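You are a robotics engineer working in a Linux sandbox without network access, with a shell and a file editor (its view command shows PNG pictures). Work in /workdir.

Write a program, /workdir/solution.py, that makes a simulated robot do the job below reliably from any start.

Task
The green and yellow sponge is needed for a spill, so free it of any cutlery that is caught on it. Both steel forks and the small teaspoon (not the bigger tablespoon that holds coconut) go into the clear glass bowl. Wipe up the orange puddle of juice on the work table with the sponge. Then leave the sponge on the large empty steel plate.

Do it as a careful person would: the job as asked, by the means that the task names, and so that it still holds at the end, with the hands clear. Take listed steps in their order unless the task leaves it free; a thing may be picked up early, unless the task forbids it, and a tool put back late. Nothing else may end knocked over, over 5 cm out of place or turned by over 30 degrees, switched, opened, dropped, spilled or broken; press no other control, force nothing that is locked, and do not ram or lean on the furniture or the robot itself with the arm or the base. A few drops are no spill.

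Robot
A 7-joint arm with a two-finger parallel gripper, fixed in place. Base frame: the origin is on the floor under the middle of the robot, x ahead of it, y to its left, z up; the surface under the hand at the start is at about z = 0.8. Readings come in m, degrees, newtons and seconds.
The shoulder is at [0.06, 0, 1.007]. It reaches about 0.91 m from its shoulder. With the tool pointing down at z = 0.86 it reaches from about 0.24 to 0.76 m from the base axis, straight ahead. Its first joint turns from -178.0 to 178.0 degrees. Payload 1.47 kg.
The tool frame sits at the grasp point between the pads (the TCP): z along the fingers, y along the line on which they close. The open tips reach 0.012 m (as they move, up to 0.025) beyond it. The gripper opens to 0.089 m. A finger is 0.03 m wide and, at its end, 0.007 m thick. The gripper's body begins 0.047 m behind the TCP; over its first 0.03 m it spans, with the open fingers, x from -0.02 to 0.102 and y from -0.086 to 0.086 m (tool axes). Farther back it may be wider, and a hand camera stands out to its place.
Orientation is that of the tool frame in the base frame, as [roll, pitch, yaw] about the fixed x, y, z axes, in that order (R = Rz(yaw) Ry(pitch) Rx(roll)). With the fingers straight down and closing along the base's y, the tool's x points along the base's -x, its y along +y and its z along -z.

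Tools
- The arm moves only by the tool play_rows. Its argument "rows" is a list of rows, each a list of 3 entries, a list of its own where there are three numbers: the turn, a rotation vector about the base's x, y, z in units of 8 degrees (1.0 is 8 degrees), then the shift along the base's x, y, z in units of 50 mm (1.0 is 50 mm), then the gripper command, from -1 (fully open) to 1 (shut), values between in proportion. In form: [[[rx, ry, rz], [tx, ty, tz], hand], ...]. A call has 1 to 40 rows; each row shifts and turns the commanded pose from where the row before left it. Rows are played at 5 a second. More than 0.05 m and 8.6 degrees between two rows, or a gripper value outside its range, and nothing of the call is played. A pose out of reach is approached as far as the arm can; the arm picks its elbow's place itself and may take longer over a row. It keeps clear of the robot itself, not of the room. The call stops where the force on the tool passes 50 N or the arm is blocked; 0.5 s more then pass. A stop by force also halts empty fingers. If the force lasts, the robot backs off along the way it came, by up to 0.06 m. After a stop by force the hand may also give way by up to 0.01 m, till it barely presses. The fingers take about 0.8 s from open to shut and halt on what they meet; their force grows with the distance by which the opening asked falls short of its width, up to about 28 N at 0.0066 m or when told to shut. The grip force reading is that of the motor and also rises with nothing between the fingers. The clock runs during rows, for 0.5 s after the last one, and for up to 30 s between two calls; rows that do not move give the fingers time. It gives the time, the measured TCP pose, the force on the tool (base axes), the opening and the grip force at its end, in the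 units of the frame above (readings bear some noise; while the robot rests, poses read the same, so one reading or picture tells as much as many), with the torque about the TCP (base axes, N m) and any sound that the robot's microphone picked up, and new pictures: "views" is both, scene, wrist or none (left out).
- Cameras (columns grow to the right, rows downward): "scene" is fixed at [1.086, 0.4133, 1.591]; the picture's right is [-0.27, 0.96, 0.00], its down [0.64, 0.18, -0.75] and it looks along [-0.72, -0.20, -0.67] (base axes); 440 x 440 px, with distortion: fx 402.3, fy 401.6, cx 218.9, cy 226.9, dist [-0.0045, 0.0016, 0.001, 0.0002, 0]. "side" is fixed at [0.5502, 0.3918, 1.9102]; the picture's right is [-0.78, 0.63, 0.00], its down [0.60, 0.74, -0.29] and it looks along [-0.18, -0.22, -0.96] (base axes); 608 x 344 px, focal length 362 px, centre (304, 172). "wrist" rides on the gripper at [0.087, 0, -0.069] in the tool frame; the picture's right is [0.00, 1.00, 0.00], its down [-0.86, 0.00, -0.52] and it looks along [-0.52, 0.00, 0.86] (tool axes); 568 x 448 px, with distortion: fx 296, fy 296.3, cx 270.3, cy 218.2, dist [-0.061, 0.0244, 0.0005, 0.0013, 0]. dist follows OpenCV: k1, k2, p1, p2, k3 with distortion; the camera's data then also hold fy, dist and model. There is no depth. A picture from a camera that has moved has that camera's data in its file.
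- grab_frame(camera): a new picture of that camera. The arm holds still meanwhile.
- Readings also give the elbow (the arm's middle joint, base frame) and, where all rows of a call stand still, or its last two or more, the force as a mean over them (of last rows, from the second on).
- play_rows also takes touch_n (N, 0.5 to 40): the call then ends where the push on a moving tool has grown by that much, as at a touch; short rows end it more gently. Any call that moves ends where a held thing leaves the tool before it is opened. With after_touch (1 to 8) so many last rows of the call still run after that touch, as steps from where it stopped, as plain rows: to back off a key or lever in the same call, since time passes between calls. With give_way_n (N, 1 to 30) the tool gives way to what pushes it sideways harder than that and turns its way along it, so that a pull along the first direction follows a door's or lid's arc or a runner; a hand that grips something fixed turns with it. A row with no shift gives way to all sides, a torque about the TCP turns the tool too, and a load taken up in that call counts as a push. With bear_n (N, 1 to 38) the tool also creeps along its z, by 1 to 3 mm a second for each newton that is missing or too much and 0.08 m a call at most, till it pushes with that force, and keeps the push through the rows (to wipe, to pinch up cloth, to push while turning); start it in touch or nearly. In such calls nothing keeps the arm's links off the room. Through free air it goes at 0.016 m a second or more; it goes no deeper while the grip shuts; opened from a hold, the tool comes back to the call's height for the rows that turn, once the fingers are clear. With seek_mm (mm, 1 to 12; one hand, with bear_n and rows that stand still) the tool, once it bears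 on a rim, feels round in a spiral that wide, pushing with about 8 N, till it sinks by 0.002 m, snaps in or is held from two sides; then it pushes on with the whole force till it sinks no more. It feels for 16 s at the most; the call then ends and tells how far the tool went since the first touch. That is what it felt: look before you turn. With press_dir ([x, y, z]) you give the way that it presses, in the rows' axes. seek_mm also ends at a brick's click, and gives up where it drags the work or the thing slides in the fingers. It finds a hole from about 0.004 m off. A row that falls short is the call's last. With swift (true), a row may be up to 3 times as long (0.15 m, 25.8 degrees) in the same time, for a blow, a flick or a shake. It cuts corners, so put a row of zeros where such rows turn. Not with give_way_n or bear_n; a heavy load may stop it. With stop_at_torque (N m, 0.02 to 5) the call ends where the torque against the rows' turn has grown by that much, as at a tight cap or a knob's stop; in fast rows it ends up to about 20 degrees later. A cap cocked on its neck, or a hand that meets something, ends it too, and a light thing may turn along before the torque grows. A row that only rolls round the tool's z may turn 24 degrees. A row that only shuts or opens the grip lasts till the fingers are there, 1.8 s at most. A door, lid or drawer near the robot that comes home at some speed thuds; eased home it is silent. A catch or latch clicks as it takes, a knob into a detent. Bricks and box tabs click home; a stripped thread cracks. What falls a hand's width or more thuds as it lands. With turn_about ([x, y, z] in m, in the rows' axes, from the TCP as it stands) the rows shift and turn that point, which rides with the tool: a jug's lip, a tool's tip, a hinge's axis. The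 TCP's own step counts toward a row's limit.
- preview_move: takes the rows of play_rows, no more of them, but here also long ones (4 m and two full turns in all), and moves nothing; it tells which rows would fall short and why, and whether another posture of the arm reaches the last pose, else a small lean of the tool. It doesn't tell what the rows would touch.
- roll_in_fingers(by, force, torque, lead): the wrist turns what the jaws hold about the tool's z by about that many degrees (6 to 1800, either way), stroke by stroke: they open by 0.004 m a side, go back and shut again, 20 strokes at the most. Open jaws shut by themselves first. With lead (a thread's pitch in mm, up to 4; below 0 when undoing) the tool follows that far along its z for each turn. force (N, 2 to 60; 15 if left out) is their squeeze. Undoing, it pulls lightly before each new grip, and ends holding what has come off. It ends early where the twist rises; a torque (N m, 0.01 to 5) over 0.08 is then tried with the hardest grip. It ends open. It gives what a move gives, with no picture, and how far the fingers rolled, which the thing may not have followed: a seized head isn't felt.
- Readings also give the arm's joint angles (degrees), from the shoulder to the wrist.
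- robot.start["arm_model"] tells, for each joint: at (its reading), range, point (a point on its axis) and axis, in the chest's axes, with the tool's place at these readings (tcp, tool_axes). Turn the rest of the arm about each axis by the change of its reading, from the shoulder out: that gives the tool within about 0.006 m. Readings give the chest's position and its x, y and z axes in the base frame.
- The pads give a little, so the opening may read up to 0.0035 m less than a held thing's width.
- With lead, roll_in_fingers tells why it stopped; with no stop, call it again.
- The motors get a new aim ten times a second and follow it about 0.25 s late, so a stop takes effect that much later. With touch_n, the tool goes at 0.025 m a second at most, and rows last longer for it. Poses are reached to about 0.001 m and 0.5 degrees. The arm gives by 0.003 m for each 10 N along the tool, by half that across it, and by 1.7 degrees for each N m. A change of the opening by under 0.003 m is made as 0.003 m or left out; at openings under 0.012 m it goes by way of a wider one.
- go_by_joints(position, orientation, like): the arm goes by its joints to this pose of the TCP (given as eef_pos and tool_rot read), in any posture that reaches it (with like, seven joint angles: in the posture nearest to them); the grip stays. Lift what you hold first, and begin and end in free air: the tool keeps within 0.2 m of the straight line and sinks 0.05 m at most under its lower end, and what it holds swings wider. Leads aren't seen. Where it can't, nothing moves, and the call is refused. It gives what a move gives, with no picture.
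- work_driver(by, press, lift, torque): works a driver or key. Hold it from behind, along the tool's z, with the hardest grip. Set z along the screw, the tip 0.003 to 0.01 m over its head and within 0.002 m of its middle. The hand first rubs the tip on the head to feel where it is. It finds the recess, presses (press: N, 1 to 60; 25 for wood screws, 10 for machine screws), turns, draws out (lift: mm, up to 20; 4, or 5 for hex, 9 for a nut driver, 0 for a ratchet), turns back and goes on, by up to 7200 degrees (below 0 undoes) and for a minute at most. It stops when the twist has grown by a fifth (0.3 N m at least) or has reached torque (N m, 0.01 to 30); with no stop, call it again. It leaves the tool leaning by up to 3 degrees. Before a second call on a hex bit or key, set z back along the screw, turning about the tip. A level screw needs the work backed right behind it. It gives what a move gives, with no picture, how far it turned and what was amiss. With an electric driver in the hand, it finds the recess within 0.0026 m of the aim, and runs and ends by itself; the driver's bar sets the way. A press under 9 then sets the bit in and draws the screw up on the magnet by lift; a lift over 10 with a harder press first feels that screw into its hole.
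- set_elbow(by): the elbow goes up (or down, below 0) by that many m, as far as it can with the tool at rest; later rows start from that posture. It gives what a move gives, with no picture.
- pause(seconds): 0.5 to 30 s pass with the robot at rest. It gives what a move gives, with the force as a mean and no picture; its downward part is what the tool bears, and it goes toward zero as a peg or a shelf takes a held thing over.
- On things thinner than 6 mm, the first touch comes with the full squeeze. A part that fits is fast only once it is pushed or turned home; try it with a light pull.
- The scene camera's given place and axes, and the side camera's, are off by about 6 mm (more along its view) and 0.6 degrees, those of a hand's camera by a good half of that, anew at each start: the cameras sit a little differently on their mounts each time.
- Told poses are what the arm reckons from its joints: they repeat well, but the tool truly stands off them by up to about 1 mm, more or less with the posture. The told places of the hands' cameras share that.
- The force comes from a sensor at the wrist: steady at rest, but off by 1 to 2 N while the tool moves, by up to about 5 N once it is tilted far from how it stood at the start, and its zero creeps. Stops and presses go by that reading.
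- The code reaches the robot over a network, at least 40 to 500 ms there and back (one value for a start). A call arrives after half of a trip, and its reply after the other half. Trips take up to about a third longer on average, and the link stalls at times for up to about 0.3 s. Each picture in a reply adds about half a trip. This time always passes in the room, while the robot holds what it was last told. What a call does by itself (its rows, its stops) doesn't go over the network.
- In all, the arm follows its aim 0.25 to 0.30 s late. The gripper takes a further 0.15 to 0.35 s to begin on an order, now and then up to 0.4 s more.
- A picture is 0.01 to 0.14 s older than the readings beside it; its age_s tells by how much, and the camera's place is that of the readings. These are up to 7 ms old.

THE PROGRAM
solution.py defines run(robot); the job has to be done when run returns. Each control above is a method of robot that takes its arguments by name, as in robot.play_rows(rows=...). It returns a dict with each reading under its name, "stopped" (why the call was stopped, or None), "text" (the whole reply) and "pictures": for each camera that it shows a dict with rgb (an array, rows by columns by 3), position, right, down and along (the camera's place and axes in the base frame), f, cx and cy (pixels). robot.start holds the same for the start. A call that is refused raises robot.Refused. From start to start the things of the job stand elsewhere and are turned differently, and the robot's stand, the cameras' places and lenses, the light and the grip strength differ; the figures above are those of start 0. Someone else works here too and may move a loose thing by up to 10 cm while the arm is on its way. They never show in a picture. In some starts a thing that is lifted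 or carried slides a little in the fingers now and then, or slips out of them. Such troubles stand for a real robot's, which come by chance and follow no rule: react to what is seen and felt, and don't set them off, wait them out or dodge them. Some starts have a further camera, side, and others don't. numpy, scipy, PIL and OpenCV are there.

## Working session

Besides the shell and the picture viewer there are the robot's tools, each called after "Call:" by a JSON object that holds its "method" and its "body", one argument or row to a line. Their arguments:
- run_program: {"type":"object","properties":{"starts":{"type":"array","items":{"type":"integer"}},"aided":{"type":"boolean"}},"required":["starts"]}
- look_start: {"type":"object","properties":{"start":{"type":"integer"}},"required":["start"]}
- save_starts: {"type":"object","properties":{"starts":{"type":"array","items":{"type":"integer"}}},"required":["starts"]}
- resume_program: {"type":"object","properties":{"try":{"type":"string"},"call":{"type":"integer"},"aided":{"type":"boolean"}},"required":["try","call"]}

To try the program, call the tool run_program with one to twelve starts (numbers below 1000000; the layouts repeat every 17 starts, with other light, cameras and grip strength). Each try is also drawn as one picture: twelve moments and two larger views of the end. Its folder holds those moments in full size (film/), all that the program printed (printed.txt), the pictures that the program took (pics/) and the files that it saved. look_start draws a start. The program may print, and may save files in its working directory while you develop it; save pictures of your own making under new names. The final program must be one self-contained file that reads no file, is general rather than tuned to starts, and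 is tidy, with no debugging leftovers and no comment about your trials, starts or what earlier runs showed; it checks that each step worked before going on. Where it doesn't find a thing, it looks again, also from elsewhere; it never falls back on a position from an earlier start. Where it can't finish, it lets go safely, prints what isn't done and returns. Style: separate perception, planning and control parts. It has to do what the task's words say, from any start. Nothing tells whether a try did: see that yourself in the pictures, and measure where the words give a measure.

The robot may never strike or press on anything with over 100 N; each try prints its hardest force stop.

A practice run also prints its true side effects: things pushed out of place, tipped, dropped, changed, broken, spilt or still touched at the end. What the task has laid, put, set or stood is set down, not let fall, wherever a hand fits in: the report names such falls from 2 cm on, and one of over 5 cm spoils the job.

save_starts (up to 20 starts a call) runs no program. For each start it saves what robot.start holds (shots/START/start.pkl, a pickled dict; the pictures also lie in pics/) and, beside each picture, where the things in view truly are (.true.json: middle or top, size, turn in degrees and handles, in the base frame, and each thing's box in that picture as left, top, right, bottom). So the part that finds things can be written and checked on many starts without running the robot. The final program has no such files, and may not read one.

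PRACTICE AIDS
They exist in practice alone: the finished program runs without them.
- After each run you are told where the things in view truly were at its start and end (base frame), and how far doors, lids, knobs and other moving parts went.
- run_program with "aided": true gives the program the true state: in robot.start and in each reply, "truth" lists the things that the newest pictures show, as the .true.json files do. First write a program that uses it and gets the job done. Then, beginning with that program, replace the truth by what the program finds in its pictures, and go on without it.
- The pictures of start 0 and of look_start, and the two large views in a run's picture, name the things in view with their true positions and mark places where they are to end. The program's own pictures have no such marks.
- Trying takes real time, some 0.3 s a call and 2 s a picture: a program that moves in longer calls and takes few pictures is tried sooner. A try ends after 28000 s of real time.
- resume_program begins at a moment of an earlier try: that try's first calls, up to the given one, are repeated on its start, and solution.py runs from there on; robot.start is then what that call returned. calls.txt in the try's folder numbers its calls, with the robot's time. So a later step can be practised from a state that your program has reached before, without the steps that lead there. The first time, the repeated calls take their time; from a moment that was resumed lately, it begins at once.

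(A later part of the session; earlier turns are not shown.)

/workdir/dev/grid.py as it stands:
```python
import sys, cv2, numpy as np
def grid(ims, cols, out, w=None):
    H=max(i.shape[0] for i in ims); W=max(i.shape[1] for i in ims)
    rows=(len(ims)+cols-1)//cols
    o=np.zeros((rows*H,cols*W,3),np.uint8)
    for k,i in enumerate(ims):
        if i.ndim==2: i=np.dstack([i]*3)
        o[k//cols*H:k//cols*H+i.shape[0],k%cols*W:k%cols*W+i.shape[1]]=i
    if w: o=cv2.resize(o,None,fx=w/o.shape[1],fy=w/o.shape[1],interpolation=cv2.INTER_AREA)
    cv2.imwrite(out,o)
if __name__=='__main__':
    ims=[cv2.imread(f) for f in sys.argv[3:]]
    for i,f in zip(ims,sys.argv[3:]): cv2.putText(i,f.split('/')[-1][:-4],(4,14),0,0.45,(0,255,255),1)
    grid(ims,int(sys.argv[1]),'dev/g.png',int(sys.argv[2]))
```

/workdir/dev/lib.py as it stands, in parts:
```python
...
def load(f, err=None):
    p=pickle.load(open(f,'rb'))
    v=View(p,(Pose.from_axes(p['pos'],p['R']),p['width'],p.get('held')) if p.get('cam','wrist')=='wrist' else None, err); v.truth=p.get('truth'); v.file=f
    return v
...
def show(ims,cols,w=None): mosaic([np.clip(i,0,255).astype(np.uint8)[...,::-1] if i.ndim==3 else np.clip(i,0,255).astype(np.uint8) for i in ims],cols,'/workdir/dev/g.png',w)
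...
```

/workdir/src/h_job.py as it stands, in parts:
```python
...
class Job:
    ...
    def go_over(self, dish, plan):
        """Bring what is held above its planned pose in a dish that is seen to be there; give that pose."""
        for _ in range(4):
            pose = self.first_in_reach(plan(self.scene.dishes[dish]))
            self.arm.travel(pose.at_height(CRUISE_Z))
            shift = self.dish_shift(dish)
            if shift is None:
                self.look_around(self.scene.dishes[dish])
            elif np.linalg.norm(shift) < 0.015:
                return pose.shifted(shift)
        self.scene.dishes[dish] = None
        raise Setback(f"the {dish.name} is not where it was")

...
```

View /workdir/runs/009_start5/film.png

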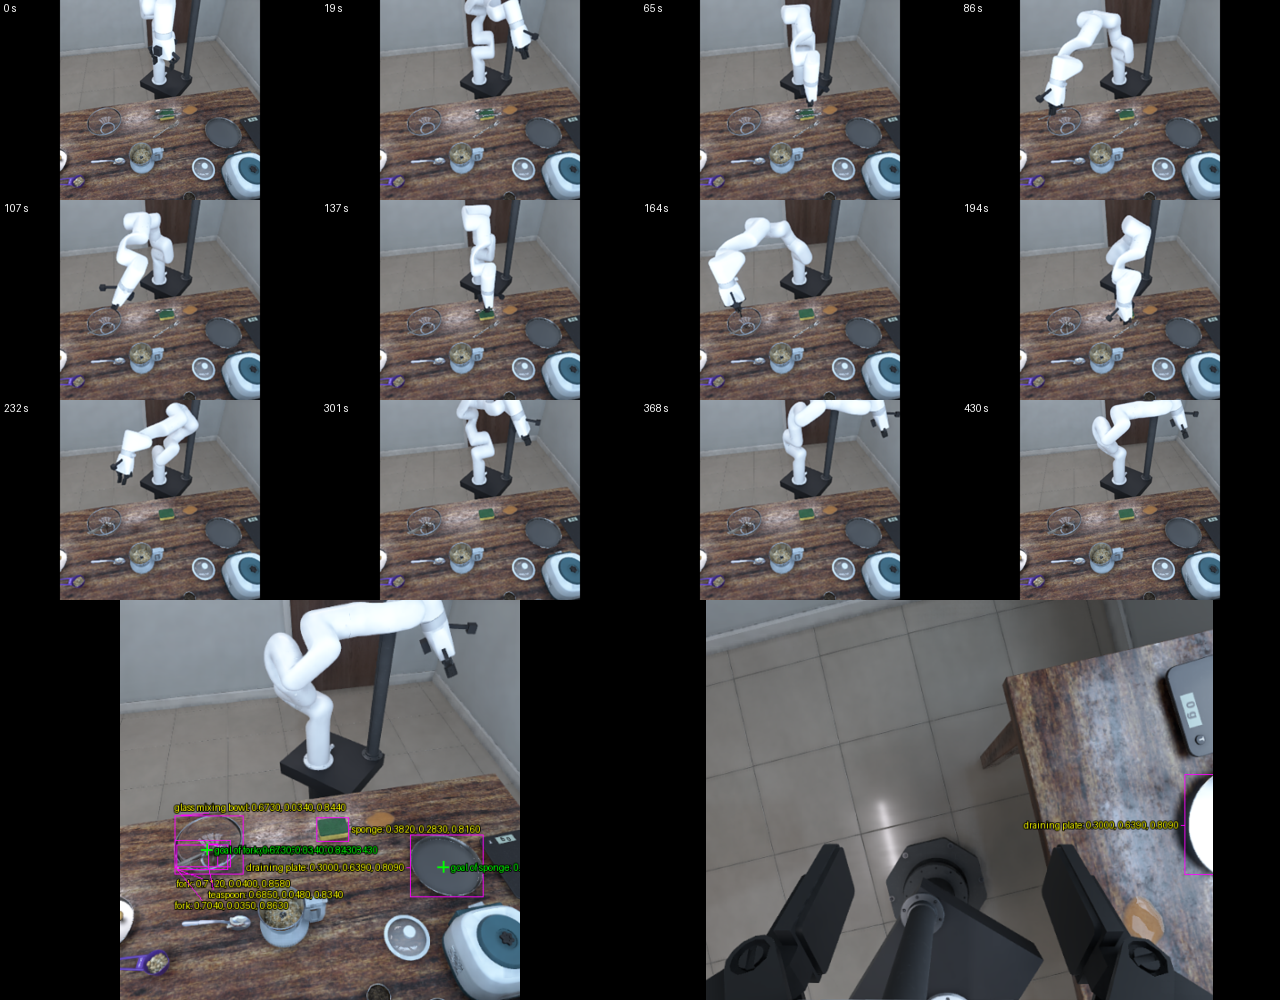

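```bash
cd /workdir && grep -v "^.\{7\}dish_shift\|go_over\|find_sponge" runs/009_start6/log.txt | cut -c1-250 | awk '$1>20 && $1<140 || $1>265 && $1<470 || $1>520 && $1<610' | sed 's/Pose//; s/first_in_reach//' | cut -c1-200
```

```text
  24.3 find_puddle arr(1054) 
  24.3 note  [[0.652, 0.073, 0.8] [0.4, 0.511, 0.8]] [teaspoon(0.84 [0.34, 0.304, 0.828] -44 o0) fork(0.69 [0.635, 0.291, 0.8] -47 o0) fork(0.68 [0.364, 0.333, 0.828] -44 o0)] [tablespoon(0.50 [0.79, 
  56.1 grip  ([-0.019, 0.554, 1.171] h98 p31 r0) F[-0.1, 0.5, -0.3] w0.0258 g0.0
  60.2    pic 9 pickup fork[0.364, 0.333, 0.838] teas[0.34, 0.303, 0.838] spon[0.347, 0.318, 0.816]
  60.2  Pinch(along=-0.015, turn=180, pitch=0, roll=0) 
  68.8    pic 10 follow fork[0.364, 0.333, 0.838] teas[0.34, 0.303, 0.838] spon[0.347, 0.318, 0.816]
  68.8 follow fork(0.66 [0.364, 0.333, 0.828] -44 o0) 
  74.5 feel_down False ([0.353, 0.344, 0.869] h136 p0 r-0) F[0.1, 0.1, 0.0] w0.0258 g0.1 goal z 0.869
  74.5    pic 11 follow fork[0.364, 0.333, 0.838] teas[0.34, 0.303, 0.838] spon[0.347, 0.318, 0.816]
  74.5 follow fork(0.63 [0.363, 0.334, 0.828] -44 o0) 
  79.0 feel_down True ([0.352, 0.345, 0.857] h136 p-0 r0) F[0.2, 0.0, 1.1] w0.0258 g0.0 goal z 0.820
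  81.7 grip  ([0.352, 0.344, 0.86] h136 p-0 r0) F[0.1, 0.1, 1.2] w0.0000 g21.8
  81.7 SETBACK the fingers missed the fork ([0.352, 0.344, 0.86] h136 p-0 r0) F[0.1, 0.1, 1.2] w0.0000 g21.8
  83.2 grip  ([0.352, 0.344, 0.86] h136 p-0 r0) F[0.2, -0.1, -0.1] w0.0258 g0.1
  92.6    pic 12 lookaround fork[0.37, 0.336, 0.837] teas[0.341, 0.304, 0.838] spon[0.347, 0.318, 0.816]
  97.7    pic 13 lookaround fork[0.37, 0.336, 0.837] teas[0.341, 0.304, 0.838] spon[0.347, 0.318, 0.816]
  97.7 note  [[0.652, 0.073, 0.8] [0.403, 0.508, 0.8]] [fork(0.69 [0.635, 0.291, 0.8] -47 o0) fork(0.88 [0.368, 0.335, 0.828] -45 o1) teaspoon(0.95 [0.341, 0.305, 0.828] -44 o0)] [tablespoon(inf [0.79
 110.8 grip  ([0.394, 0.238, 1.036] h108 p31 r-0) F[0.1, 0.6, -0.1] w0.0258 g0.0
 114.0    pic 14 pickup fork[0.37, 0.336, 0.837] teas[0.341, 0.304, 0.838] spon[0.347, 0.318, 0.816]
 114.0  Pinch(along=-0.03, turn=180, pitch=0, roll=0) 
 120.8    pic 15 follow fork[0.37, 0.336, 0.837] teas[0.341, 0.304, 0.838] spon[0.347, 0.318, 0.816]
 120.8 follow fork(0.88 [0.369, 0.335, 0.828] -46 o1) 
 126.6 feel_down False ([0.349, 0.357, 0.869] h134 p-0 r-0) F[0.3, 0.3, 0.0] w0.0258 g0.1 goal z 0.869
 126.6    pic 16 follow fork[0.37, 0.336, 0.837] teas[0.341, 0.304, 0.838] spon[0.347, 0.318, 0.816]
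 126.6 follow fork(0.58 [0.367, 0.337, 0.828] -44 o1) 
 131.1 feel_down True ([0.347, 0.358, 0.857] h135 p-0 r-0) F[0.3, 0.3, 0.8] w0.0258 g0.0 goal z 0.820
 133.8 grip  ([0.346, 0.358, 0.86] h135 p-0 r-0) F[0.3, 0.3, 0.5] w0.0000 g22.3
 133.8 SETBACK the fingers missed the fork ([0.346, 0.358, 0.86] h135 p-0 r-0) F[0.3, 0.3, 0.5] w0.0000 g22.3
 135.6 grip  ([0.346, 0.358, 0.86] h135 p-0 r-0) F[0.4, 0.3, 0.1] w0.0258 g0.1
 266.7 grip  ([0.556, 0.059, 1.116] h7 p31 r-0) F[0.6, 0.6, -0.2] w0.0258 g0.0
 269.1    pic 30 pickup fork[0.635, 0.289, 0.811]
 269.1  Pinch(along=-0.015, turn=180, pitch=0, roll=0) 
 276.6    pic 31 follow fork[0.635, 0.289, 0.811]
 276.6 follow fork(0.97 [0.635, 0.29, 0.8] -48 o0) 
 281.3 feel_down True ([0.625, 0.301, 0.875] h133 p-0 r-0) F[-0.3, 0.3, 0.3] w0.0258 g0.0 goal z 0.841
 281.3 SETBACK something is in the way of the fork ([0.625, 0.301, 0.875] h133 p-0 r-0) F[-0.3, 0.3, 0.3] w0.0258 g0.0
 282.9 grip  ([0.626, 0.3, 0.876] h132 p0 r-0) F[0.1, -0.9, 2.0] w0.0408 g0.1
 292.7    pic 32 lookaround fork[0.635, 0.289, 0.811]
 297.8    pic 33 lookaround teas[0.657, 0.076, 0.834] fork[0.635, 0.289, 0.811]
 297.8 note  [[0.654, 0.071, 0.8] [0.402, 0.51, 0.8]] [fork(0.65 [0.384, 0.343, 0.8] -40 o0) fork(0.78 [0.635, 0.291, 0.8] -48 o1)] [tablespoon(inf [0.79, 0.235, 0.8] 125 o0)] [0.212, 0.425, 0.8]
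 307.7 grip  ([0.629, 0.192, 1.035] h87 p31 r0) F[0.4, 0.8, 0.1] w0.0258 g0.0
 311.0    pic 34 pickup fork[0.383, 0.342, 0.811] spon[0.346, 0.318, 0.816]
 311.0  Pinch(along=-0.03, turn=180, pitch=0, roll=0) 
 318.1    pic 35 follow fork[0.383, 0.342, 0.811] spon[0.346, 0.318, 0.816]
 318.1 follow fork(0.83 [0.383, 0.342, 0.8] -40 o0) 
 323.8 feel_down True ([0.36, 0.363, 0.854] h140 p0 r-0) F[0.4, 0.8, 2.7] w0.0258 g0.0 goal z 0.841
 323.8 SETBACK something is in the way of the fork ([0.36, 0.363, 0.854] h140 p0 r-0) F[0.4, 0.8, 2.7] w0.0258 g0.0
 325.9 grip  ([0.36, 0.362, 0.854] h140 p0 r0) F[0.9, 1.0, 2.4] w0.0408 g0.1
 335.1    pic 36 lookaround fork[0.383, 0.342, 0.811] spon[0.342, 0.313, 0.816]
 340.2    pic 37 lookaround fork[0.383, 0.342, 0.811] spon[0.342, 0.313, 0.816]
 340.2 note  [[0.654, 0.071, 0.8] [0.46, 0.453, 0.8]] [fork(0.78 [0.635, 0.291, 0.8] -48 o1) fork(0.63 [0.383, 0.343, 0.8] -40 o0)] [tablespoon(inf [0.79, 0.235, 0.8] 125 o0)] [0.212, 0.425, 0.8]
 349.4 grip  ([0.412, 0.248, 1.037] h106 p31 r-1) F[0.3, 0.8, 0.1] w0.0258 g0.0
 353.3    pic 38 pickup fork[0.635, 0.289, 0.811]
 353.3  Pinch(along=-0.015, turn=180, pitch=12, roll=-22) 
 360.7    pic 39 follow fork[0.635, 0.289, 0.811]
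 360.7 follow fork(0.61 [0.636, 0.291, 0.8] -46 o1) 
 366.4 feel_down False ([0.62, 0.281, 0.848] h135 p12 r-22) F[0.4, 0.5, -0.1] w0.0258 g0.1 goal z 0.848
 366.4    pic 40 follow fork[0.635, 0.289, 0.811]
 366.4 follow fork(0.48 [0.637, 0.29, 0.8] -46 o1) 
 371.5 feel_down True ([0.622, 0.287, 0.833] h135 p12 r-22) F[0.3, 0.6, 0.4] w0.0255 g0.0 goal z 0.829
 374.2 grip  ([0.622, 0.287, 0.834] h135 p12 r-22) F[0.3, 0.6, -0.2] w0.0000 g22.1
 374.2 SETBACK the fingers missed the fork ([0.622, 0.287, 0.834] h135 p12 r-22) F[0.3, 0.6, -0.2] w0.0000 g22.1
 375.8 grip  ([0.622, 0.287, 0.834] h135 p12 r-22) F[0.2, 0.6, -0.2] w0.0258 g0.0
 385.8    pic 41 lookaround fork[0.643, 0.296, 0.811]
 390.8    pic 42 lookaround teas[0.657, 0.076, 0.834] fork[0.643, 0.296, 0.811]
 390.8 note  [[0.654, 0.071, 0.8] [0.46, 0.453, 0.8]] [fork(0.63 [0.383, 0.343, 0.8] -40 o0) fork(0.85 [0.643, 0.298, 0.8] -50 o0)] [tablespoon(inf [0.79, 0.235, 0.8] 125 o0)] [0.212, 0.425, 0.8]
 399.4 grip  ([0.629, 0.192, 1.035] h87 p31 r0) F[0.3, 0.6, -0.1] w0.0258 g0.1
 402.8    pic 43 pickup fork[0.383, 0.342, 0.811] spon[0.342, 0.313, 0.816]
 402.8  Pinch(along=0.0, turn=180, pitch=0, roll=0) 
 410.0    pic 44 follow fork[0.383, 0.342, 0.811] spon[0.342, 0.313, 0.816]
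 410.0 follow fork(0.91 [0.383, 0.342, 0.8] -40 o0) 
 415.9 feel_down True ([0.384, 0.343, 0.846] h139 p-0 r-0) F[1.0, 1.0, 3.1] w0.0258 g0.1 goal z 0.841
 415.9 SETBACK something is in the way of the fork ([0.384, 0.343, 0.846] h139 p-0 r-0) F[1.0, 1.0, 3.1] w0.0258 g0.1
 417.4 grip  ([0.384, 0.343, 0.846] h139 p-0 r-0) F[0.9, 1.0, 2.7] w0.0411 g0.1
 426.9    pic 45 lookaround fork[0.383, 0.342, 0.811] spon[0.339, 0.311, 0.816]
 432.0    pic 46 lookaround fork[0.383, 0.342, 0.811] spon[0.339, 0.311, 0.816]
 432.0 note  [[0.654, 0.071, 0.8] [0.461, 0.453, 0.8]] [fork(0.85 [0.643, 0.298, 0.8] -50 o0) fork(0.69 [0.383, 0.343, 0.8] -40 o0)] [tablespoon(inf [0.79, 0.235, 0.8] 125 o0)] [0.212, 0.425, 0.8]
 440.6 grip  ([0.411, 0.248, 1.036] h107 p31 r0) F[0.3, 0.8, 0.0] w0.0258 g0.1
 444.9    pic 47 pickup fork[0.643, 0.296, 0.811]
 444.9  Pinch(along=0.0, turn=180, pitch=22, roll=-22) 
 452.2    pic 48 follow fork[0.643, 0.296, 0.811]
 452.2 follow fork(0.78 [0.643, 0.297, 0.8] -50 o0) 
 457.9 feel_down False ([0.643, 0.275, 0.849] h131 p22 r-22) F[0.3, 0.9, 0.0] w0.0258 g0.0 goal z 0.848
 457.9    pic 49 follow fork[0.643, 0.296, 0.811]
 457.9 follow fork(0.66 [0.644, 0.297, 0.8] -50 o0) 
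 463.1 feel_down True ([0.642, 0.283, 0.834] h130 p22 r-22) F[0.2, 0.9, 0.0] w0.0258 g0.1 goal z 0.830
 465.8 grip  ([0.644, 0.283, 0.841] h131 p22 r-23) F[1.0, 2.0, 5.7] w0.0024 g24.7
 469.5  ([0.65, 0.079, 0.893] h-13 p39 r0) 
 520.3    pic 56 follow fork[0.383, 0.342, 0.811] spon[0.339, 0.311, 0.816]
 520.3 follow fork(0.96 [0.383, 0.343, 0.8] -40 o0) 
 526.0 feel_down False ([0.395, 0.344, 0.846] h139 p12 r12) F[0.3, 0.8, 0.3] w0.0258 g0.2 goal z 0.847
 526.0    pic 57 follow fork[0.383, 0.342, 0.811] spon[0.339, 0.311, 0.816]
 526.0 follow fork(0.72 [0.383, 0.343, 0.8] -40 o0) 
 531.0 feel_down True ([0.39, 0.343, 0.832] h139 p12 r12) F[0.0, 0.4, 1.2] w0.0258 g0.1 goal z 0.827
 533.7 grip  ([0.39, 0.343, 0.832] h140 p12 r12) F[0.2, 0.4, 0.8] w0.0071 g28.4
 537.2  ([0.663, 0.063, 0.879] h7 p37 r0) 
 543.8    pic 58 dishshift fork[0.676, 0.064, 1.002] teas[0.674, 0.061, 0.838] fork[0.683, 0.074, 0.862]
 549.4 feel_down False ([0.664, 0.065, 0.898] h7 p37 r-0) F[0.7, 0.6, -0.5] w0.0071 g27.3 goal z 0.899
 551.1 SETBACK what the hand held has slipped out ([0.664, 0.064, 0.888] h7 p37 r0) F[0.7, 0.6, 0.0] w0.0000 g22.4
 552.9 grip  ([0.664, 0.064, 0.888] h7 p37 r0) F[0.7, 0.7, -0.1] w0.0258 g0.0
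 559.1    pic 59 lookaround teas[0.675, 0.067, 0.838] fork[0.682, 0.072, 0.862]
 564.2    pic 60 lookaround fork[0.694, 0.055, 0.861] teas[0.675, 0.067, 0.838] fork[0.682, 0.072, 0.862]
 564.2 note  [[0.651, 0.072, 0.8] [0.461, 0.453, 0.8]] [fork(0.28 [0.531, 0.047, 0.8] 114 o1)] [tablespoon(inf [0.79, 0.235, 0.8] 125 o0)] [0.212, 0.425, 0.8]
 564.2 find_in_bowl None 
 576.0 grip  ([0.624, -0.026, 1.036] h66 p31 r0) F[0.4, 1.0, 0.0] w0.0258 g0.0
 579.7    pic 61 pickup 
 579.7 SETBACK the fork is not where it was ([0.432, 0.038, 1.036] h6 p31 r-0) F[0.5, 0.6, 0.0] w0.0258 g0.0
 581.6 grip  ([0.432, 0.038, 1.036] h6 p31 r-0) F[0.6, 0.4, -0.1] w0.0408 g0.1
 585.2    pic 62 lookaround 
 590.2    pic 63 lookaround 
 590.2 note  [[0.651, 0.072, 0.8] [0.461, 0.453, 0.8]] [fork(0.32 [0.331, 0.265, 0.828] 126 o1)] [tablespoon(inf [0.79, 0.235, 0.8] 125 o0)] [0.212, 0.425, 0.8]
 590.2 find_in_bowl None 
 602.4 grip  ([0.49, -0.044, 1.036] h66 p31 r-0) F[0.4, 1.1, 0.1] w0.0258 g0.1
 604.9    pic 64 pickup 
 604.9 SETBACK the fork is not where it was ([0.356, 0.169, 1.036] h104 p31 r0) F[0.2, 1.1, 0.3] w0.0258 g0.0
 606.8 grip  ([0.356, 0.169, 1.036] h104 p31 r0) F[0.3, 0.9, 0.1] w0.0408 g0.1
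```

```bash
cd /workdir && grep -n "touch_n\|back\|grip(" dev/aided.py | head -20; grep -h "^.\{7\}grip" runs/008_*/log.txt runs/009_*/log.txt | awk '$NF!="g0.0" && $NF!="g0.1" && $NF!="g0.2"' | sed 's/Pose//' | cut -c1-110; ls runs/007_start6 | head -8; grep -i "grip\|clos\|touch" runs/007_start6/printed.txt runs/007_start6/log.txt 2>/dev/null | head -20 | cut -c1-200
```

```text
29:                if 'touch_n' not in kw or 'changed by' not in s.last['stopped']: s.show('STOP'); log(s.last['stopped'])
38:    def grip(s, width):
67:    a.grip(0.012)
82:            a.grip(0.026)
89:            a.move(g + UP*0.028, (hd, 0), step=0.005, touch_n=3); a.pic('low')
90:            a.move(g + UP*0.005, step=0.001, touch_n=1.5); a.show('touch')
92:            a.grip(0); a.show('grip'); a.pic('gripped')
104:            a.move(p + UP*0.03, step=0.005, touch_n=3); a.pic('in')
105:            a.move(p - UP*0.02, step=0.002, touch_n=2); a.show('touch %.3f' % p[2]); a.pic('placed')
106:            a.grip(0.022); a.show('open'); a.pic('released')
110:        a.move([*a.pos[:2], max(a.pos[2], 1.0)]); a.grip(0.089)
125:        a.move([g[0], g[1], 0.834], (hd, 0), step=0.005, touch_n=3)
126:        a.grip(0.045); a.show('grip'); a.move(a.pos + UP*0.07, step=0.015); a.show('lift'); a.pic('splift')
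133:        a.move([s[0], s[1], 0.825], step=0.002, touch_n=3); a.show('touch')
144:        a.move([b[0], b[1], 0.825], step=0.003, touch_n=2); a.show('touch')
145:        a.grip(0.08); a.move(a.pos + UP*0.16); a.pic('end')
  79.1 grip  ([0.354, 0.348, 0.855] h136 p0 r12) F[1.3, 0.3, 0.4] w0.0092 g27.7
 144.2 grip  ([0.328, 0.313, 0.859] h136 p0 r0) F[0.7, 0.0, -0.6] w0.0078 g28.2
 201.1 grip  ([0.591, 0.53, 0.828] h61 p12 r0) F[0.2, -0.1, -0.5] w0.0081 g27.6
 247.9 grip  ([0.343, 0.32, 0.836] h136 p0 r-0) F[0.5, -0.4, 3.8] w0.0477 g6.7
  81.5 grip  ([0.398, -0.006, 0.855] h91 p0 r12) F[0.3, 0.1, -0.1] w0.0088 g28.1
 129.9 grip  ([0.354, -0.014, 0.86] h91 p-0 r-0) F[0.2, 0.1, -0.2] w0.0076 g28.2
 192.6 grip  ([0.725, -0.037, 0.827] h160 p-0 r-0) F[0.2, 0.3, 0.0] w0.0096 g28.1
 276.6 grip  ([0.37, -0.023, 0.836] h-88 p-0 r0) F[-0.5, 0.9, 3.8] w0.0472 g7.4
  75.0 grip  ([0.319, 0.305, 0.859] h136 p0 r0) F[-0.1, 0.2, -0.1] w0.0076 g21.6
 139.7 grip  ([0.294, 0.278, 0.86] h136 p0 r-0) F[0.2, 0.1, 0.0] w0.0076 g22.0
 250.5 grip  ([0.166, 0.352, 0.826] h253 p-0 r-0) F[0.3, 0.0, 0.3] w0.0089 g21.6
  76.4 grip  ([0.39, 0.306, 0.859] h136 p0 r0) F[0.3, -0.2, -0.1] w0.0075 g27.7
 141.7 grip  ([0.367, 0.277, 0.86] h136 p-0 r-0) F[-0.2, -0.5, 0.0] w0.0073 g27.8
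 204.7 grip  ([0.49, 0.338, 0.826] h-22 p-0 r-0) F[-0.3, -0.8, 0.3] w0.0088 g27.8
  81.7 grip  ([0.352, 0.344, 0.86] h136 p-0 r0) F[0.1, 0.1, 1.2] w0.0000 g21.8
 133.8 grip  ([0.346, 0.358, 0.86] h135 p-0 r-0) F[0.3, 0.3, 0.5] w0.0000 g22.3
 183.9 grip  ([0.373, 0.342, 0.859] h132 p-0 r0) F[0.4, 0.4, 0.2] w0.0000 g22.6
 235.3 grip  ([0.334, 0.313, 0.861] h136 p12 r-0) F[0.2, 0.6, 0.4] w0.0065 g27.3
 374.2 grip  ([0.622, 0.287, 0.834] h135 p12 r-22) F[0.3, 0.6, -0.2] w0.0000 g22.1
 465.8 grip  ([0.644, 0.283, 0.841] h131 p22 r-23) F[1.0, 2.0, 5.7] w0.0024 g24.7
 533.7 grip  ([0.39, 0.343, 0.832] h140 p12 r12) F[0.2, 0.4, 0.8] w0.0071 g28.4
 626.1 grip  ([0.336, 0.311, 0.836] h134 p0 r-0) F[-0.1, 0.4, 4.3] w0.0462 g8.0
  75.4 grip  ([0.393, 0.044, 0.859] h91 p0 r0) F[1.1, 0.3, 1.5] w0.0000 g19.6
 127.0 grip  ([0.398, 0.045, 0.857] h96 p-0 r22) F[0.5, -1.0, 1.9] w0.0000 g20.0
 174.9 grip  ([0.352, 0.045, 0.86] h91 p-0 r0) F[0.4, 0.4, 1.0] w0.0068 g25.7
 223.8 grip  ([0.355, 0.05, 0.859] h97 p-0 r-0) F[0.2, 0.1, 0.5] w0.0076 g25.8
 274.4 grip  ([0.479, -0.172, 0.826] h-54 p0 r-0) F[0.3, 0.2, 0.4] w0.0087 g25.5
 362.3 grip  ([0.424, 0.025, 0.834] h103 p12 r22) F[-0.2, -0.2, 3.2] w0.0061 g25.4
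 543.6 grip  ([0.361, 0.03, 0.836] h96 p-0 r-0) F[-0.1, 0.4, 4.5] w0.0479 g6.9
cal.npy
calls.txt
film
film.png
log.txt
p001_survey.pkl
p002_survey.pkl
p003_survey.pkl
runs/007_start6/log.txt:touch t 39.8 [0.3535, 0.3446, 0.8566] [135.  -0.   0.] F [0.2, 0.0, 1.2] T [-0.02, 0.05, 0.01] w 0.0258 0.2 stopped in row 12: the force on the tool changed by as much as was a
runs/007_start6/log.txt:grip t 42.5 [0.3527, 0.344, 0.8577] [135.  -0.   0.] F [-0.6, -0.4, 0.9] T [-0.04, 0.05, -0.01] w 0.0092 27.7  []
runs/007_start6/log.txt:     12 gripped teaspoon [0.344, 0.309, 0.84] -49.0 16 tool [-19. -31.  18.] MOVED from [0.34, 0.303, 0.838]
runs/007_start6/log.txt:     12 gripped sponge [0.349, 0.322, 0.818] None None tool [-13. -18.  40.] MOVED from [0.347, 0.318, 0.816]
runs/007_start6/log.txt:touch 0.886 t 61.5 [0.6834, 0.0514, 0.887] [-31.  33.  -0.] F [0.4, -0.2, -0.3] T [0.05, 0.09, -0.01] w 0.0092 27.7 stopped in row 18: the force on the tool changed by as much 
runs/007_start6/log.txt:touch t 83.8 [0.3324, 0.3207, 0.8569] [130.  -0.   0.] F [-0.1, 0.0, 1.1] T [-0.01, 0.0, 0.01] w 0.0255 0.0 stopped in row 12: the force on the tool changed by as much as was a
runs/007_start6/log.txt:grip t 86.5 [0.3323, 0.3204, 0.8582] [130.   0.   0.] F [0.1, 0.1, 0.0] T [-0.01, 0.02, 0.01] w 0.0075 28.3  []
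runs/007_start6/log.txt:touch 0.857 t 104.5 [0.6776, 0.074, 0.8641] [ 7. 25. -0.] F [-0.7, 0.1, -0.2] T [0.0, 0.06, 0.01] w 0.0075 28.5 stopped in row 13: the force on the tool changed by as much as w
runs/007_start6/log.txt:touch t 127.4 [0.587, 0.2556, 0.8261] [136.  -0.   0.] F [0.1, 0.1, 0.6] T [-0.03, 0.04, 0.02] w 0.0258 0.0 stopped in row 15: the force on the tool changed by as much as was a
runs/007_start6/log.txt:grip t 130.1 [0.5868, 0.2556, 0.8269] [136.  -0.   0.] F [0.2, 0.2, 0.0] T [-0.05, 0.04, 0.0] w 0.0088 28.1  []
runs/007_start6/log.txt:touch 0.886 t 146.9 [0.6777, 0.0979, 0.8864] [45. 33.  0.] F [0.5, 0.5, -0.7] T [-0.06, 0.03, 0.03] w 0.0088 27.8 stopped in row 18: the force on the tool changed by as much as
runs/007_start6/log.txt:grip t 170.0 [0.3491, 0.3229, 0.836] [130.  -0.  -0.] F [0.0, 0.1, 4.1] T [-0.08, 0.05, 0.01] w 0.0462 8.1  []
runs/007_start6/log.txt:touch t 179.5 [0.2825, 0.395, 0.8385] [135.  -0.   0.] F [0.3, 0.1, 2.1] T [-0.07, 0.06, 0.01] w 0.0459 6.6 stopped in row 14: the force on the tool changed by as much as was a
runs/007_start6/log.txt:touch t 207.4 [0.4043, 0.5116, 0.8437] [-4.  0. -0.] F [0.4, 0.3, 1.0] T [-0.07, 0.08, 0.0] w 0.0459 7.0 stopped in row 18: the force on the tool changed by as much as was ask 
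```

```bash
cd /workdir && python3 - <<'EOF'
exec(open('dev/lib.py').read())
R='runs/009_start6'
ims=[load(glob.glob(f'{R}/p{n:03d}_*.pkl')[0]).rgb for n in (11,14,16,31,35,40)]
show(ims,3,1500)
EOF
```

```text
(no output)
```

View /workdir/dev/g.png

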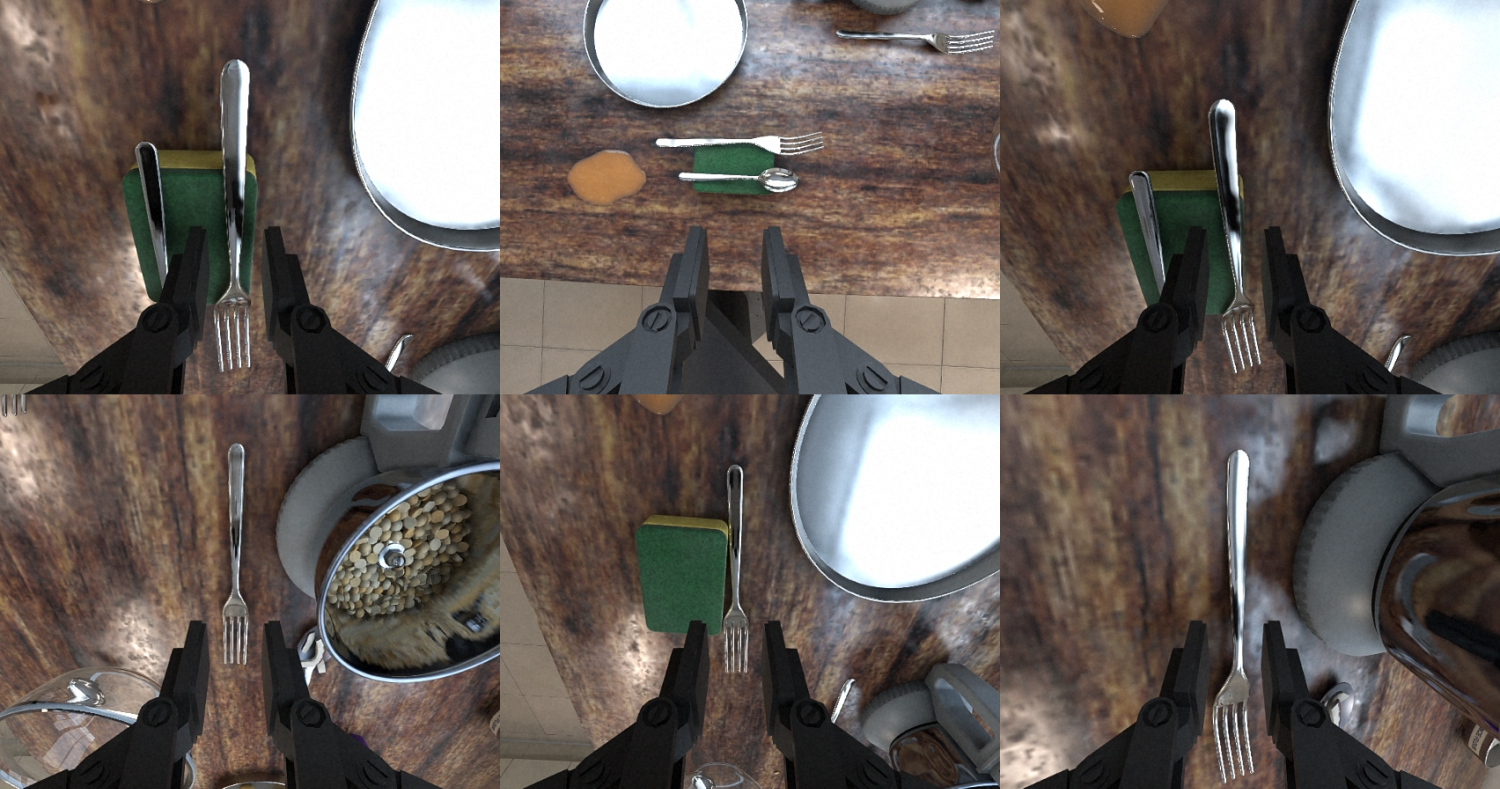

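```bash
cd /workdir && f() { grep -v "^.\{7\}dish_shift\|go_over\|find_sponge\|feel_down False\|grip .*g0\.[0-9]$" $1 | sed 's/Pose//; s/first_in_reach//; s/\[tablespoon.*//; s/note  \[\[[^]]*\] \[[^]]*\]\]/note/' | cut -c1-180; }; f runs/009_start9/log.txt | awk '$1>165 && $1<200 || $1>300 && $1<500'; echo ------; f runs/009_start2/log.txt | awk '$1>70 && $1<125 || $1>185 && $1<250 || $1>275 && $1<485'
```

```text
 168.3    pic 21 follow fork[0.412, 0.028, 0.811] teas[0.352, 0.021, 0.838] spon[0.365, 0.028, 0.816]
 168.3 follow teaspoon(0.61 [0.352, 0.015, 0.828] -89 o1) 
 172.4 feel_down True ([0.352, 0.045, 0.856] h91 p-0 r0) F[0.3, 0.1, 1.5] w0.0258 g0.0 goal z 0.820
 174.9 grip  ([0.352, 0.045, 0.86] h91 p-0 r0) F[0.4, 0.4, 1.0] w0.0068 g25.7
 176.3 SETBACK what the hand held has slipped out ([0.351, 0.045, 0.899] h91 p-0 r0) F[0.1, 0.2, 0.6] w0.0000 g21.1
 187.0    pic 22 lookaround 
 192.6    elbow [-0.1109, -0.2371, 1.0652] [46.6, -85.6, -47.8, 145.3, -28.9, 86.8, -45.6] ([0.316, -0.046, 1.036] h69 p31 r-1)
 192.6    pic 23 lookaround teas[0.358, 0.022, 0.838] spon[0.366, 0.027, 0.816]
 192.6 note [fork(0.48 [0.47, -0.158, 0.8] 126 o0) teaspoon(0.79 [0.358, 0.021, 0.828] -82 o0) fork(0.61 [0.413, 0.026, 0.8] -76 o0)] 
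 306.8    elbow [-0.0571, -0.2691, 1.0568] [58.3, -86.4, -52.6, 138.8, -39.0, 85.9, -37.2] ([0.369, -0.063, 1.036] h64 p31 r-1)
 306.8    pic 36 pickup fork[0.412, 0.028, 0.811] spon[0.366, 0.027, 0.816]
 306.8  Pinch(along=-0.015, turn=180, pitch=0, roll=0) 
 311.5    pic 37 follow fork[0.412, 0.028, 0.811] spon[0.366, 0.027, 0.816]
 311.5 follow fork(0.64 [0.413, 0.03, 0.8] -76 o0) 
 316.9 feel_down True ([0.412, 0.044, 0.85] h103 p-0 r0) F[1.4, 0.1, 3.2] w0.0262 g0.0 goal z 0.841
 316.9 SETBACK something is in the way of the fork ([0.412, 0.044, 0.85] h103 p-0 r0) F[1.4, 0.1, 3.2] w0.0262 g0.0
 327.8    pic 38 lookaround fork[0.412, 0.028, 0.811] spon[0.36, 0.027, 0.816]
 333.0    elbow [-0.046, -0.276, 1.0428] [60.9, -89.3, -52.1, 138.1, -41.2, 88.5, -34.8] ([0.37, -0.064, 1.036] h64 p31 r-0)
 333.0    pic 39 lookaround fork[0.412, 0.028, 0.811] spon[0.36, 0.027, 0.816]
 333.0 note [fork(0.45 [0.413, 0.027, 0.8] -78 o0)] 
 343.5    elbow [-0.046, -0.2761, 1.0431] [60.9, -89.2, -52.1, 138.1, -41.0, 88.5, -34.7] ([0.369, -0.063, 1.036] h64 p31 r-0)
 343.5    pic 40 pickup fork[0.412, 0.028, 0.811] spon[0.36, 0.027, 0.816]
 343.5  Pinch(along=0.0, turn=180, pitch=12, roll=22) 
 349.1    pic 41 follow fork[0.412, 0.028, 0.811] spon[0.36, 0.027, 0.816]
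 349.1 follow fork(0.72 [0.414, 0.027, 0.8] -76 o0) 
 354.5    elbow [0.1881, -0.255, 1.093] [106.0, -73.7, -86.1, 119.6, -52.0, 97.1, -55.2] ([0.431, 0.022, 0.847] h104 p12 r22)
 354.5    pic 42 follow fork[0.412, 0.028, 0.811] spon[0.36, 0.027, 0.816]
 354.5 follow fork(0.75 [0.414, 0.027, 0.8] -76 o0) 
 355.8    elbow [0.188, -0.254, 1.0931] [106.1, -73.5, -86.3, 120.0, -52.1, 97.0, -54.8] ([0.429, 0.024, 0.845] h103 p12 r22)
 359.6    elbow [0.1861, -0.257, 1.0891] [105.5, -74.1, -87.6, 121.8, -53.3, 95.5, -54.5] ([0.423, 0.025, 0.832] h103 p12 r22)
 359.6 feel_down True ([0.423, 0.025, 0.832] h103 p12 r22) F[-0.1, -1.1, 1.6] w0.0258 g0.1 goal z 0.829
 360.6    elbow [0.1859, -0.257, 1.0901] [105.5, -74.0, -87.5, 121.8, -53.2, 95.6, -54.5] ([0.424, 0.025, 0.833] h103 p12 r22)
 362.3 grip  ([0.424, 0.025, 0.834] h103 p12 r22) F[-0.2, -0.2, 3.2] w0.0061 g25.4
 363.4 SETBACK what the hand held has slipped out ([0.436, 0.022, 0.861] h104 p12 r22) F[-0.1, -0.7, 1.0] w0.0000 g19.4
 374.2    pic 43 lookaround fork[0.413, 0.024, 0.809] spon[0.36, 0.027, 0.816]
 379.0    elbow [-0.0408, -0.2739, 1.0662] [61.4, -84.5, -54.6, 136.0, -40.9, 84.3, -36.4] ([0.392, -0.067, 1.036] h63 p31 r-0)
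 379.0    pic 44 lookaround fork[0.413, 0.024, 0.809] spon[0.36, 0.027, 0.816]
 379.0 note [] 
 412.7 note [] 
 459.7 note [] 
------
  72.5 feel_down True ([0.32, 0.305, 0.856] h136 p0 r0) F[-0.4, 0.2, 1.4] w0.0259 g0.1 goal z 0.820
  75.0 grip  ([0.319, 0.305, 0.859] h136 p0 r0) F[-0.1, 0.2, -0.1] w0.0076 g21.6
  78.2  ([0.603, -0.036, 0.879] h-4 p33 r0) 
  85.1    pic 12 dishshift fork[0.605, -0.037, 0.995]
  93.3 SETBACK what the hand held has slipped out ([0.603, -0.036, 0.888] h-4 p33 r0) F[-0.1, 0.1, -0.2] w0.0000 g16.7
 100.8    pic 13 lookaround fork[0.604, -0.022, 0.859]
 105.7    pic 14 lookaround fork[0.604, -0.022, 0.859]
 105.7 note [teaspoon(0.80 [0.305, 0.269, 0.828] -44 o0) fork(0.64 [0.244, 0.346, 0.8] 46 o0)] 
 105.7 find_in_bowl None 
 122.6    pic 15 pickup teas[0.304, 0.268, 0.838] spon[0.311, 0.283, 0.816]
 122.6  Pinch(along=-0.015, turn=180, pitch=0, roll=0) 
 189.2    pic 23 pickup fork[0.245, 0.345, 0.811] spon[0.311, 0.283, 0.816]
 189.2  Pinch(along=-0.015, turn=180, pitch=0, roll=0) 
 196.1    pic 24 follow fork[0.245, 0.345, 0.811] spon[0.311, 0.283, 0.816]
 196.1 follow fork(0.69 [0.245, 0.344, 0.8] 46 o0) 
 201.7    pic 25 follow fork[0.17, 0.369, 0.811] spon[0.311, 0.283, 0.816]
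 201.7 SETBACK the fork has been moved ([0.236, 0.333, 0.841] h226 p0 r0) F[0.0, 0.4, 0.1] w0.0265 g0.1
 215.0    pic 26 lookaround fork[0.17, 0.369, 0.811]
 220.0    elbow [0.2361, -0.223, 1.0969] [119.3, -77.7, -56.6, 134.4, -37.5, 79.8, -39.8] ([0.296, 0.262, 1.037] h122 p31 r-0)
 220.0    pic 27 lookaround spon[0.311, 0.283, 0.816]
 220.0 note [fork(0.72 [0.17, 0.367, 0.8] 72 o0)] 
 229.9    pic 28 pickup fork[0.17, 0.369, 0.811] spon[0.311, 0.283, 0.816]
 229.9  Pinch(along=-0.015, turn=180, pitch=0, roll=0) 
 237.3    pic 29 follow fork[0.17, 0.369, 0.811]
 237.3 follow fork(0.83 [0.17, 0.368, 0.8] 73 o0) 
 242.9    pic 30 follow fork[0.17, 0.369, 0.811]
 242.9 follow fork(0.60 [0.17, 0.366, 0.8] 72 o0) 
 248.1 feel_down True ([0.166, 0.352, 0.825] h252 p-0 r-0) F[-0.1, -0.2, 0.4] w0.0265 g0.1 goal z 0.820
 279.7    pic 33 checkbowl teas[0.572, -0.037, 0.834]
 279.7 find_in_bowl fork(0.38 [0.597, -0.033, 0.852] 174 o1) 
 312.4 note [] 
 341.8 SETBACK the arm fell short of a pose ([-0.102, 0.321, 1.17] h117 p31 r0) F[0.0, -0.1, 0.3] w0.0124 g0.0
 350.9    pic 42 lookaround fork[0.604, -0.014, 0.86] teas[0.572, -0.037, 0.834] fork[0.597, -0.035, 0.863]
 356.6    pic 43 lookaround teas[0.572, -0.037, 0.834] fork[0.597, -0.035, 0.863]
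 356.6 note [fork(0.31 [0.459, 0.006, 0.8] 80 o1)] 
 366.9    elbow [-0.0431, -0.265, 1.0951] [59.8, -78.1, -57.3, 133.4, -38.6, 80.0, -39.7] ([0.41, -0.081, 1.036] h61 p31 r-0)
 366.9    pic 44 pickup 
 366.9 SETBACK the fork is not where it was ([0.41, -0.081, 1.036] h61 p31 r-0) F[-0.8, 0.0, -0.2] w0.0275 g0.1
 373.6    pic 45 lookaround 
 378.6    elbow [-0.046, -0.263, 1.0992] [59.1, -77.3, -57.6, 133.7, -37.9, 79.0, -40.0] ([0.411, -0.081, 1.035] h61 p31 r-0)
 378.6    pic 46 lookaround 
 378.6 note [fork(0.38 [0.263, 0.272, 0.828] 138 o1)] 
 389.4    pic 47 pickup spon[0.311, 0.283, 0.816]
 389.4  Pinch(along=-0.015, turn=180, pitch=0, roll=0) 
 397.6    pic 48 follow spon[0.311, 0.283, 0.816]
 397.6 SETBACK the fork has been moved ([0.285, 0.26, 0.963] h-40 p-0 r-0) F[-0.1, 0.3, 0.5] w0.0257 g0.1
 404.8    pic 49 lookaround 
 410.2    elbow [0.146, -0.2739, 1.087] [99.1, -80.6, -51.9, 141.1, -32.3, 82.2, -43.5] ([0.302, 0.181, 1.036] h113 p31 r-0)
 410.2    pic 50 lookaround spon[0.311, 0.283, 0.816]
 410.2 note [fork(0.37 [0.254, 0.12, 0.8] 128 o1)] 
 423.8    elbow [-0.0403, -0.28, 1.005] [63.5, -98.0, -42.5, 148.3, -26.4, 98.8, -44.0] ([0.257, 0.021, 1.036] h92 p31 r-0)
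 423.8    pic 51 pickup 
 423.8  Pinch(along=-0.015, turn=180, pitch=0, roll=0) 
 433.0    pic 52 follow 
 433.0 SETBACK the fork has been moved ([0.263, 0.107, 0.935] h-48 p0 r-0) F[0.1, -0.3, 0.3] w0.0251 g0.1
 439.4    pic 53 lookaround 
 446.1    elbow [-0.053, -0.2751, 1.0189] [60.7, -95.1, -42.8, 148.5, -24.5, 97.2, -46.9] ([0.257, 0.022, 1.036] h92 p31 r-0)
 446.1    pic 54 lookaround 
 446.1 note [] 
 479.1 SETBACK the arm fell short of a pose ([-0.253, 0.438, 1.17] h126 p31 r-0) F[-0.1, -0.7, 0.1] w0.0124 g0.1
 483.5 SETBACK the arm fell short of a pose ([-0.252, 0.386, 1.126] h106 p31 r0) F[0.1, -0.4, 0.1] w0.0275 g0.0
```

```bash
cd /workdir && grep -h -B1 "find_in_bowl" runs/009_*/log.txt | grep -v "^--" | grep -v note | cut -c1-120 | paste - - | cut -c1-200 | head -20; python3 - <<'EOF'
exec(open('dev/lib.py').read())
L=[('009_start5',14),('009_start5',30),('009_start2',13),('009_start6',60),('009_start9',43),('009_start9',44),('009_start2',46),('009_start2',50)]
ims=[load(glob.glob(f'runs/{r}/p{n:03d}_*.pkl')[0]).rgb[20:330,110:450] for r,n in L]
show(ims,4,1500)
EOF
```

```text
 105.7 find_in_bowl None 	 181.1    pic 22 checkbowl teas[0.567, -0.039, 0.832]
 181.1 find_in_bowl teaspoon(0.62 [0.566, -0.034, 0.826] 111 o1) 	 279.7    pic 33 checkbowl teas[0.572, -0.037, 0.834]
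 279.7 find_in_bowl fork(0.38 [0.597, -0.033, 0.852] 174 o1) 	 100.7    pic 14 checkbowl 
 100.7 find_in_bowl None 	 181.5    pic 24 checkbowl teas[0.683, 0.049, 0.833]
 181.5 find_in_bowl teaspoon(0.54 [0.685, 0.049, 0.826] -126 o1) 	 226.5    pic 30 checkbowl teas[0.685, 0.048, 0.834]
 226.5 find_in_bowl fork(0.40 [0.7, 0.033, 0.852] -180 o1) 	 241.7 find_in_bowl None 
 262.7    pic 29 checkbowl teas[0.657, 0.076, 0.834]	 262.7 find_in_bowl teaspoon(0.73 [0.656, 0.08, 0.826] 174 o1) 
 491.2    pic 52 checkbowl teas[0.674, 0.061, 0.838]	 491.2 find_in_bowl None 
 564.2 find_in_bowl None 	 590.2 find_in_bowl None 
 251.6    pic 29 checkbowl teas[0.287, -0.416, 0.834]	 251.6 find_in_bowl teaspoon(0.64 [0.285, -0.415, 0.826] 120 o1) 
 298.3    pic 35 checkbowl teas[0.28, -0.423, 0.835] fork[0.268, -0.44, 0.861]	 298.3 find_in_bowl fork(0.59 [0.268, -0.44, 0.852] 60 o1) 
```

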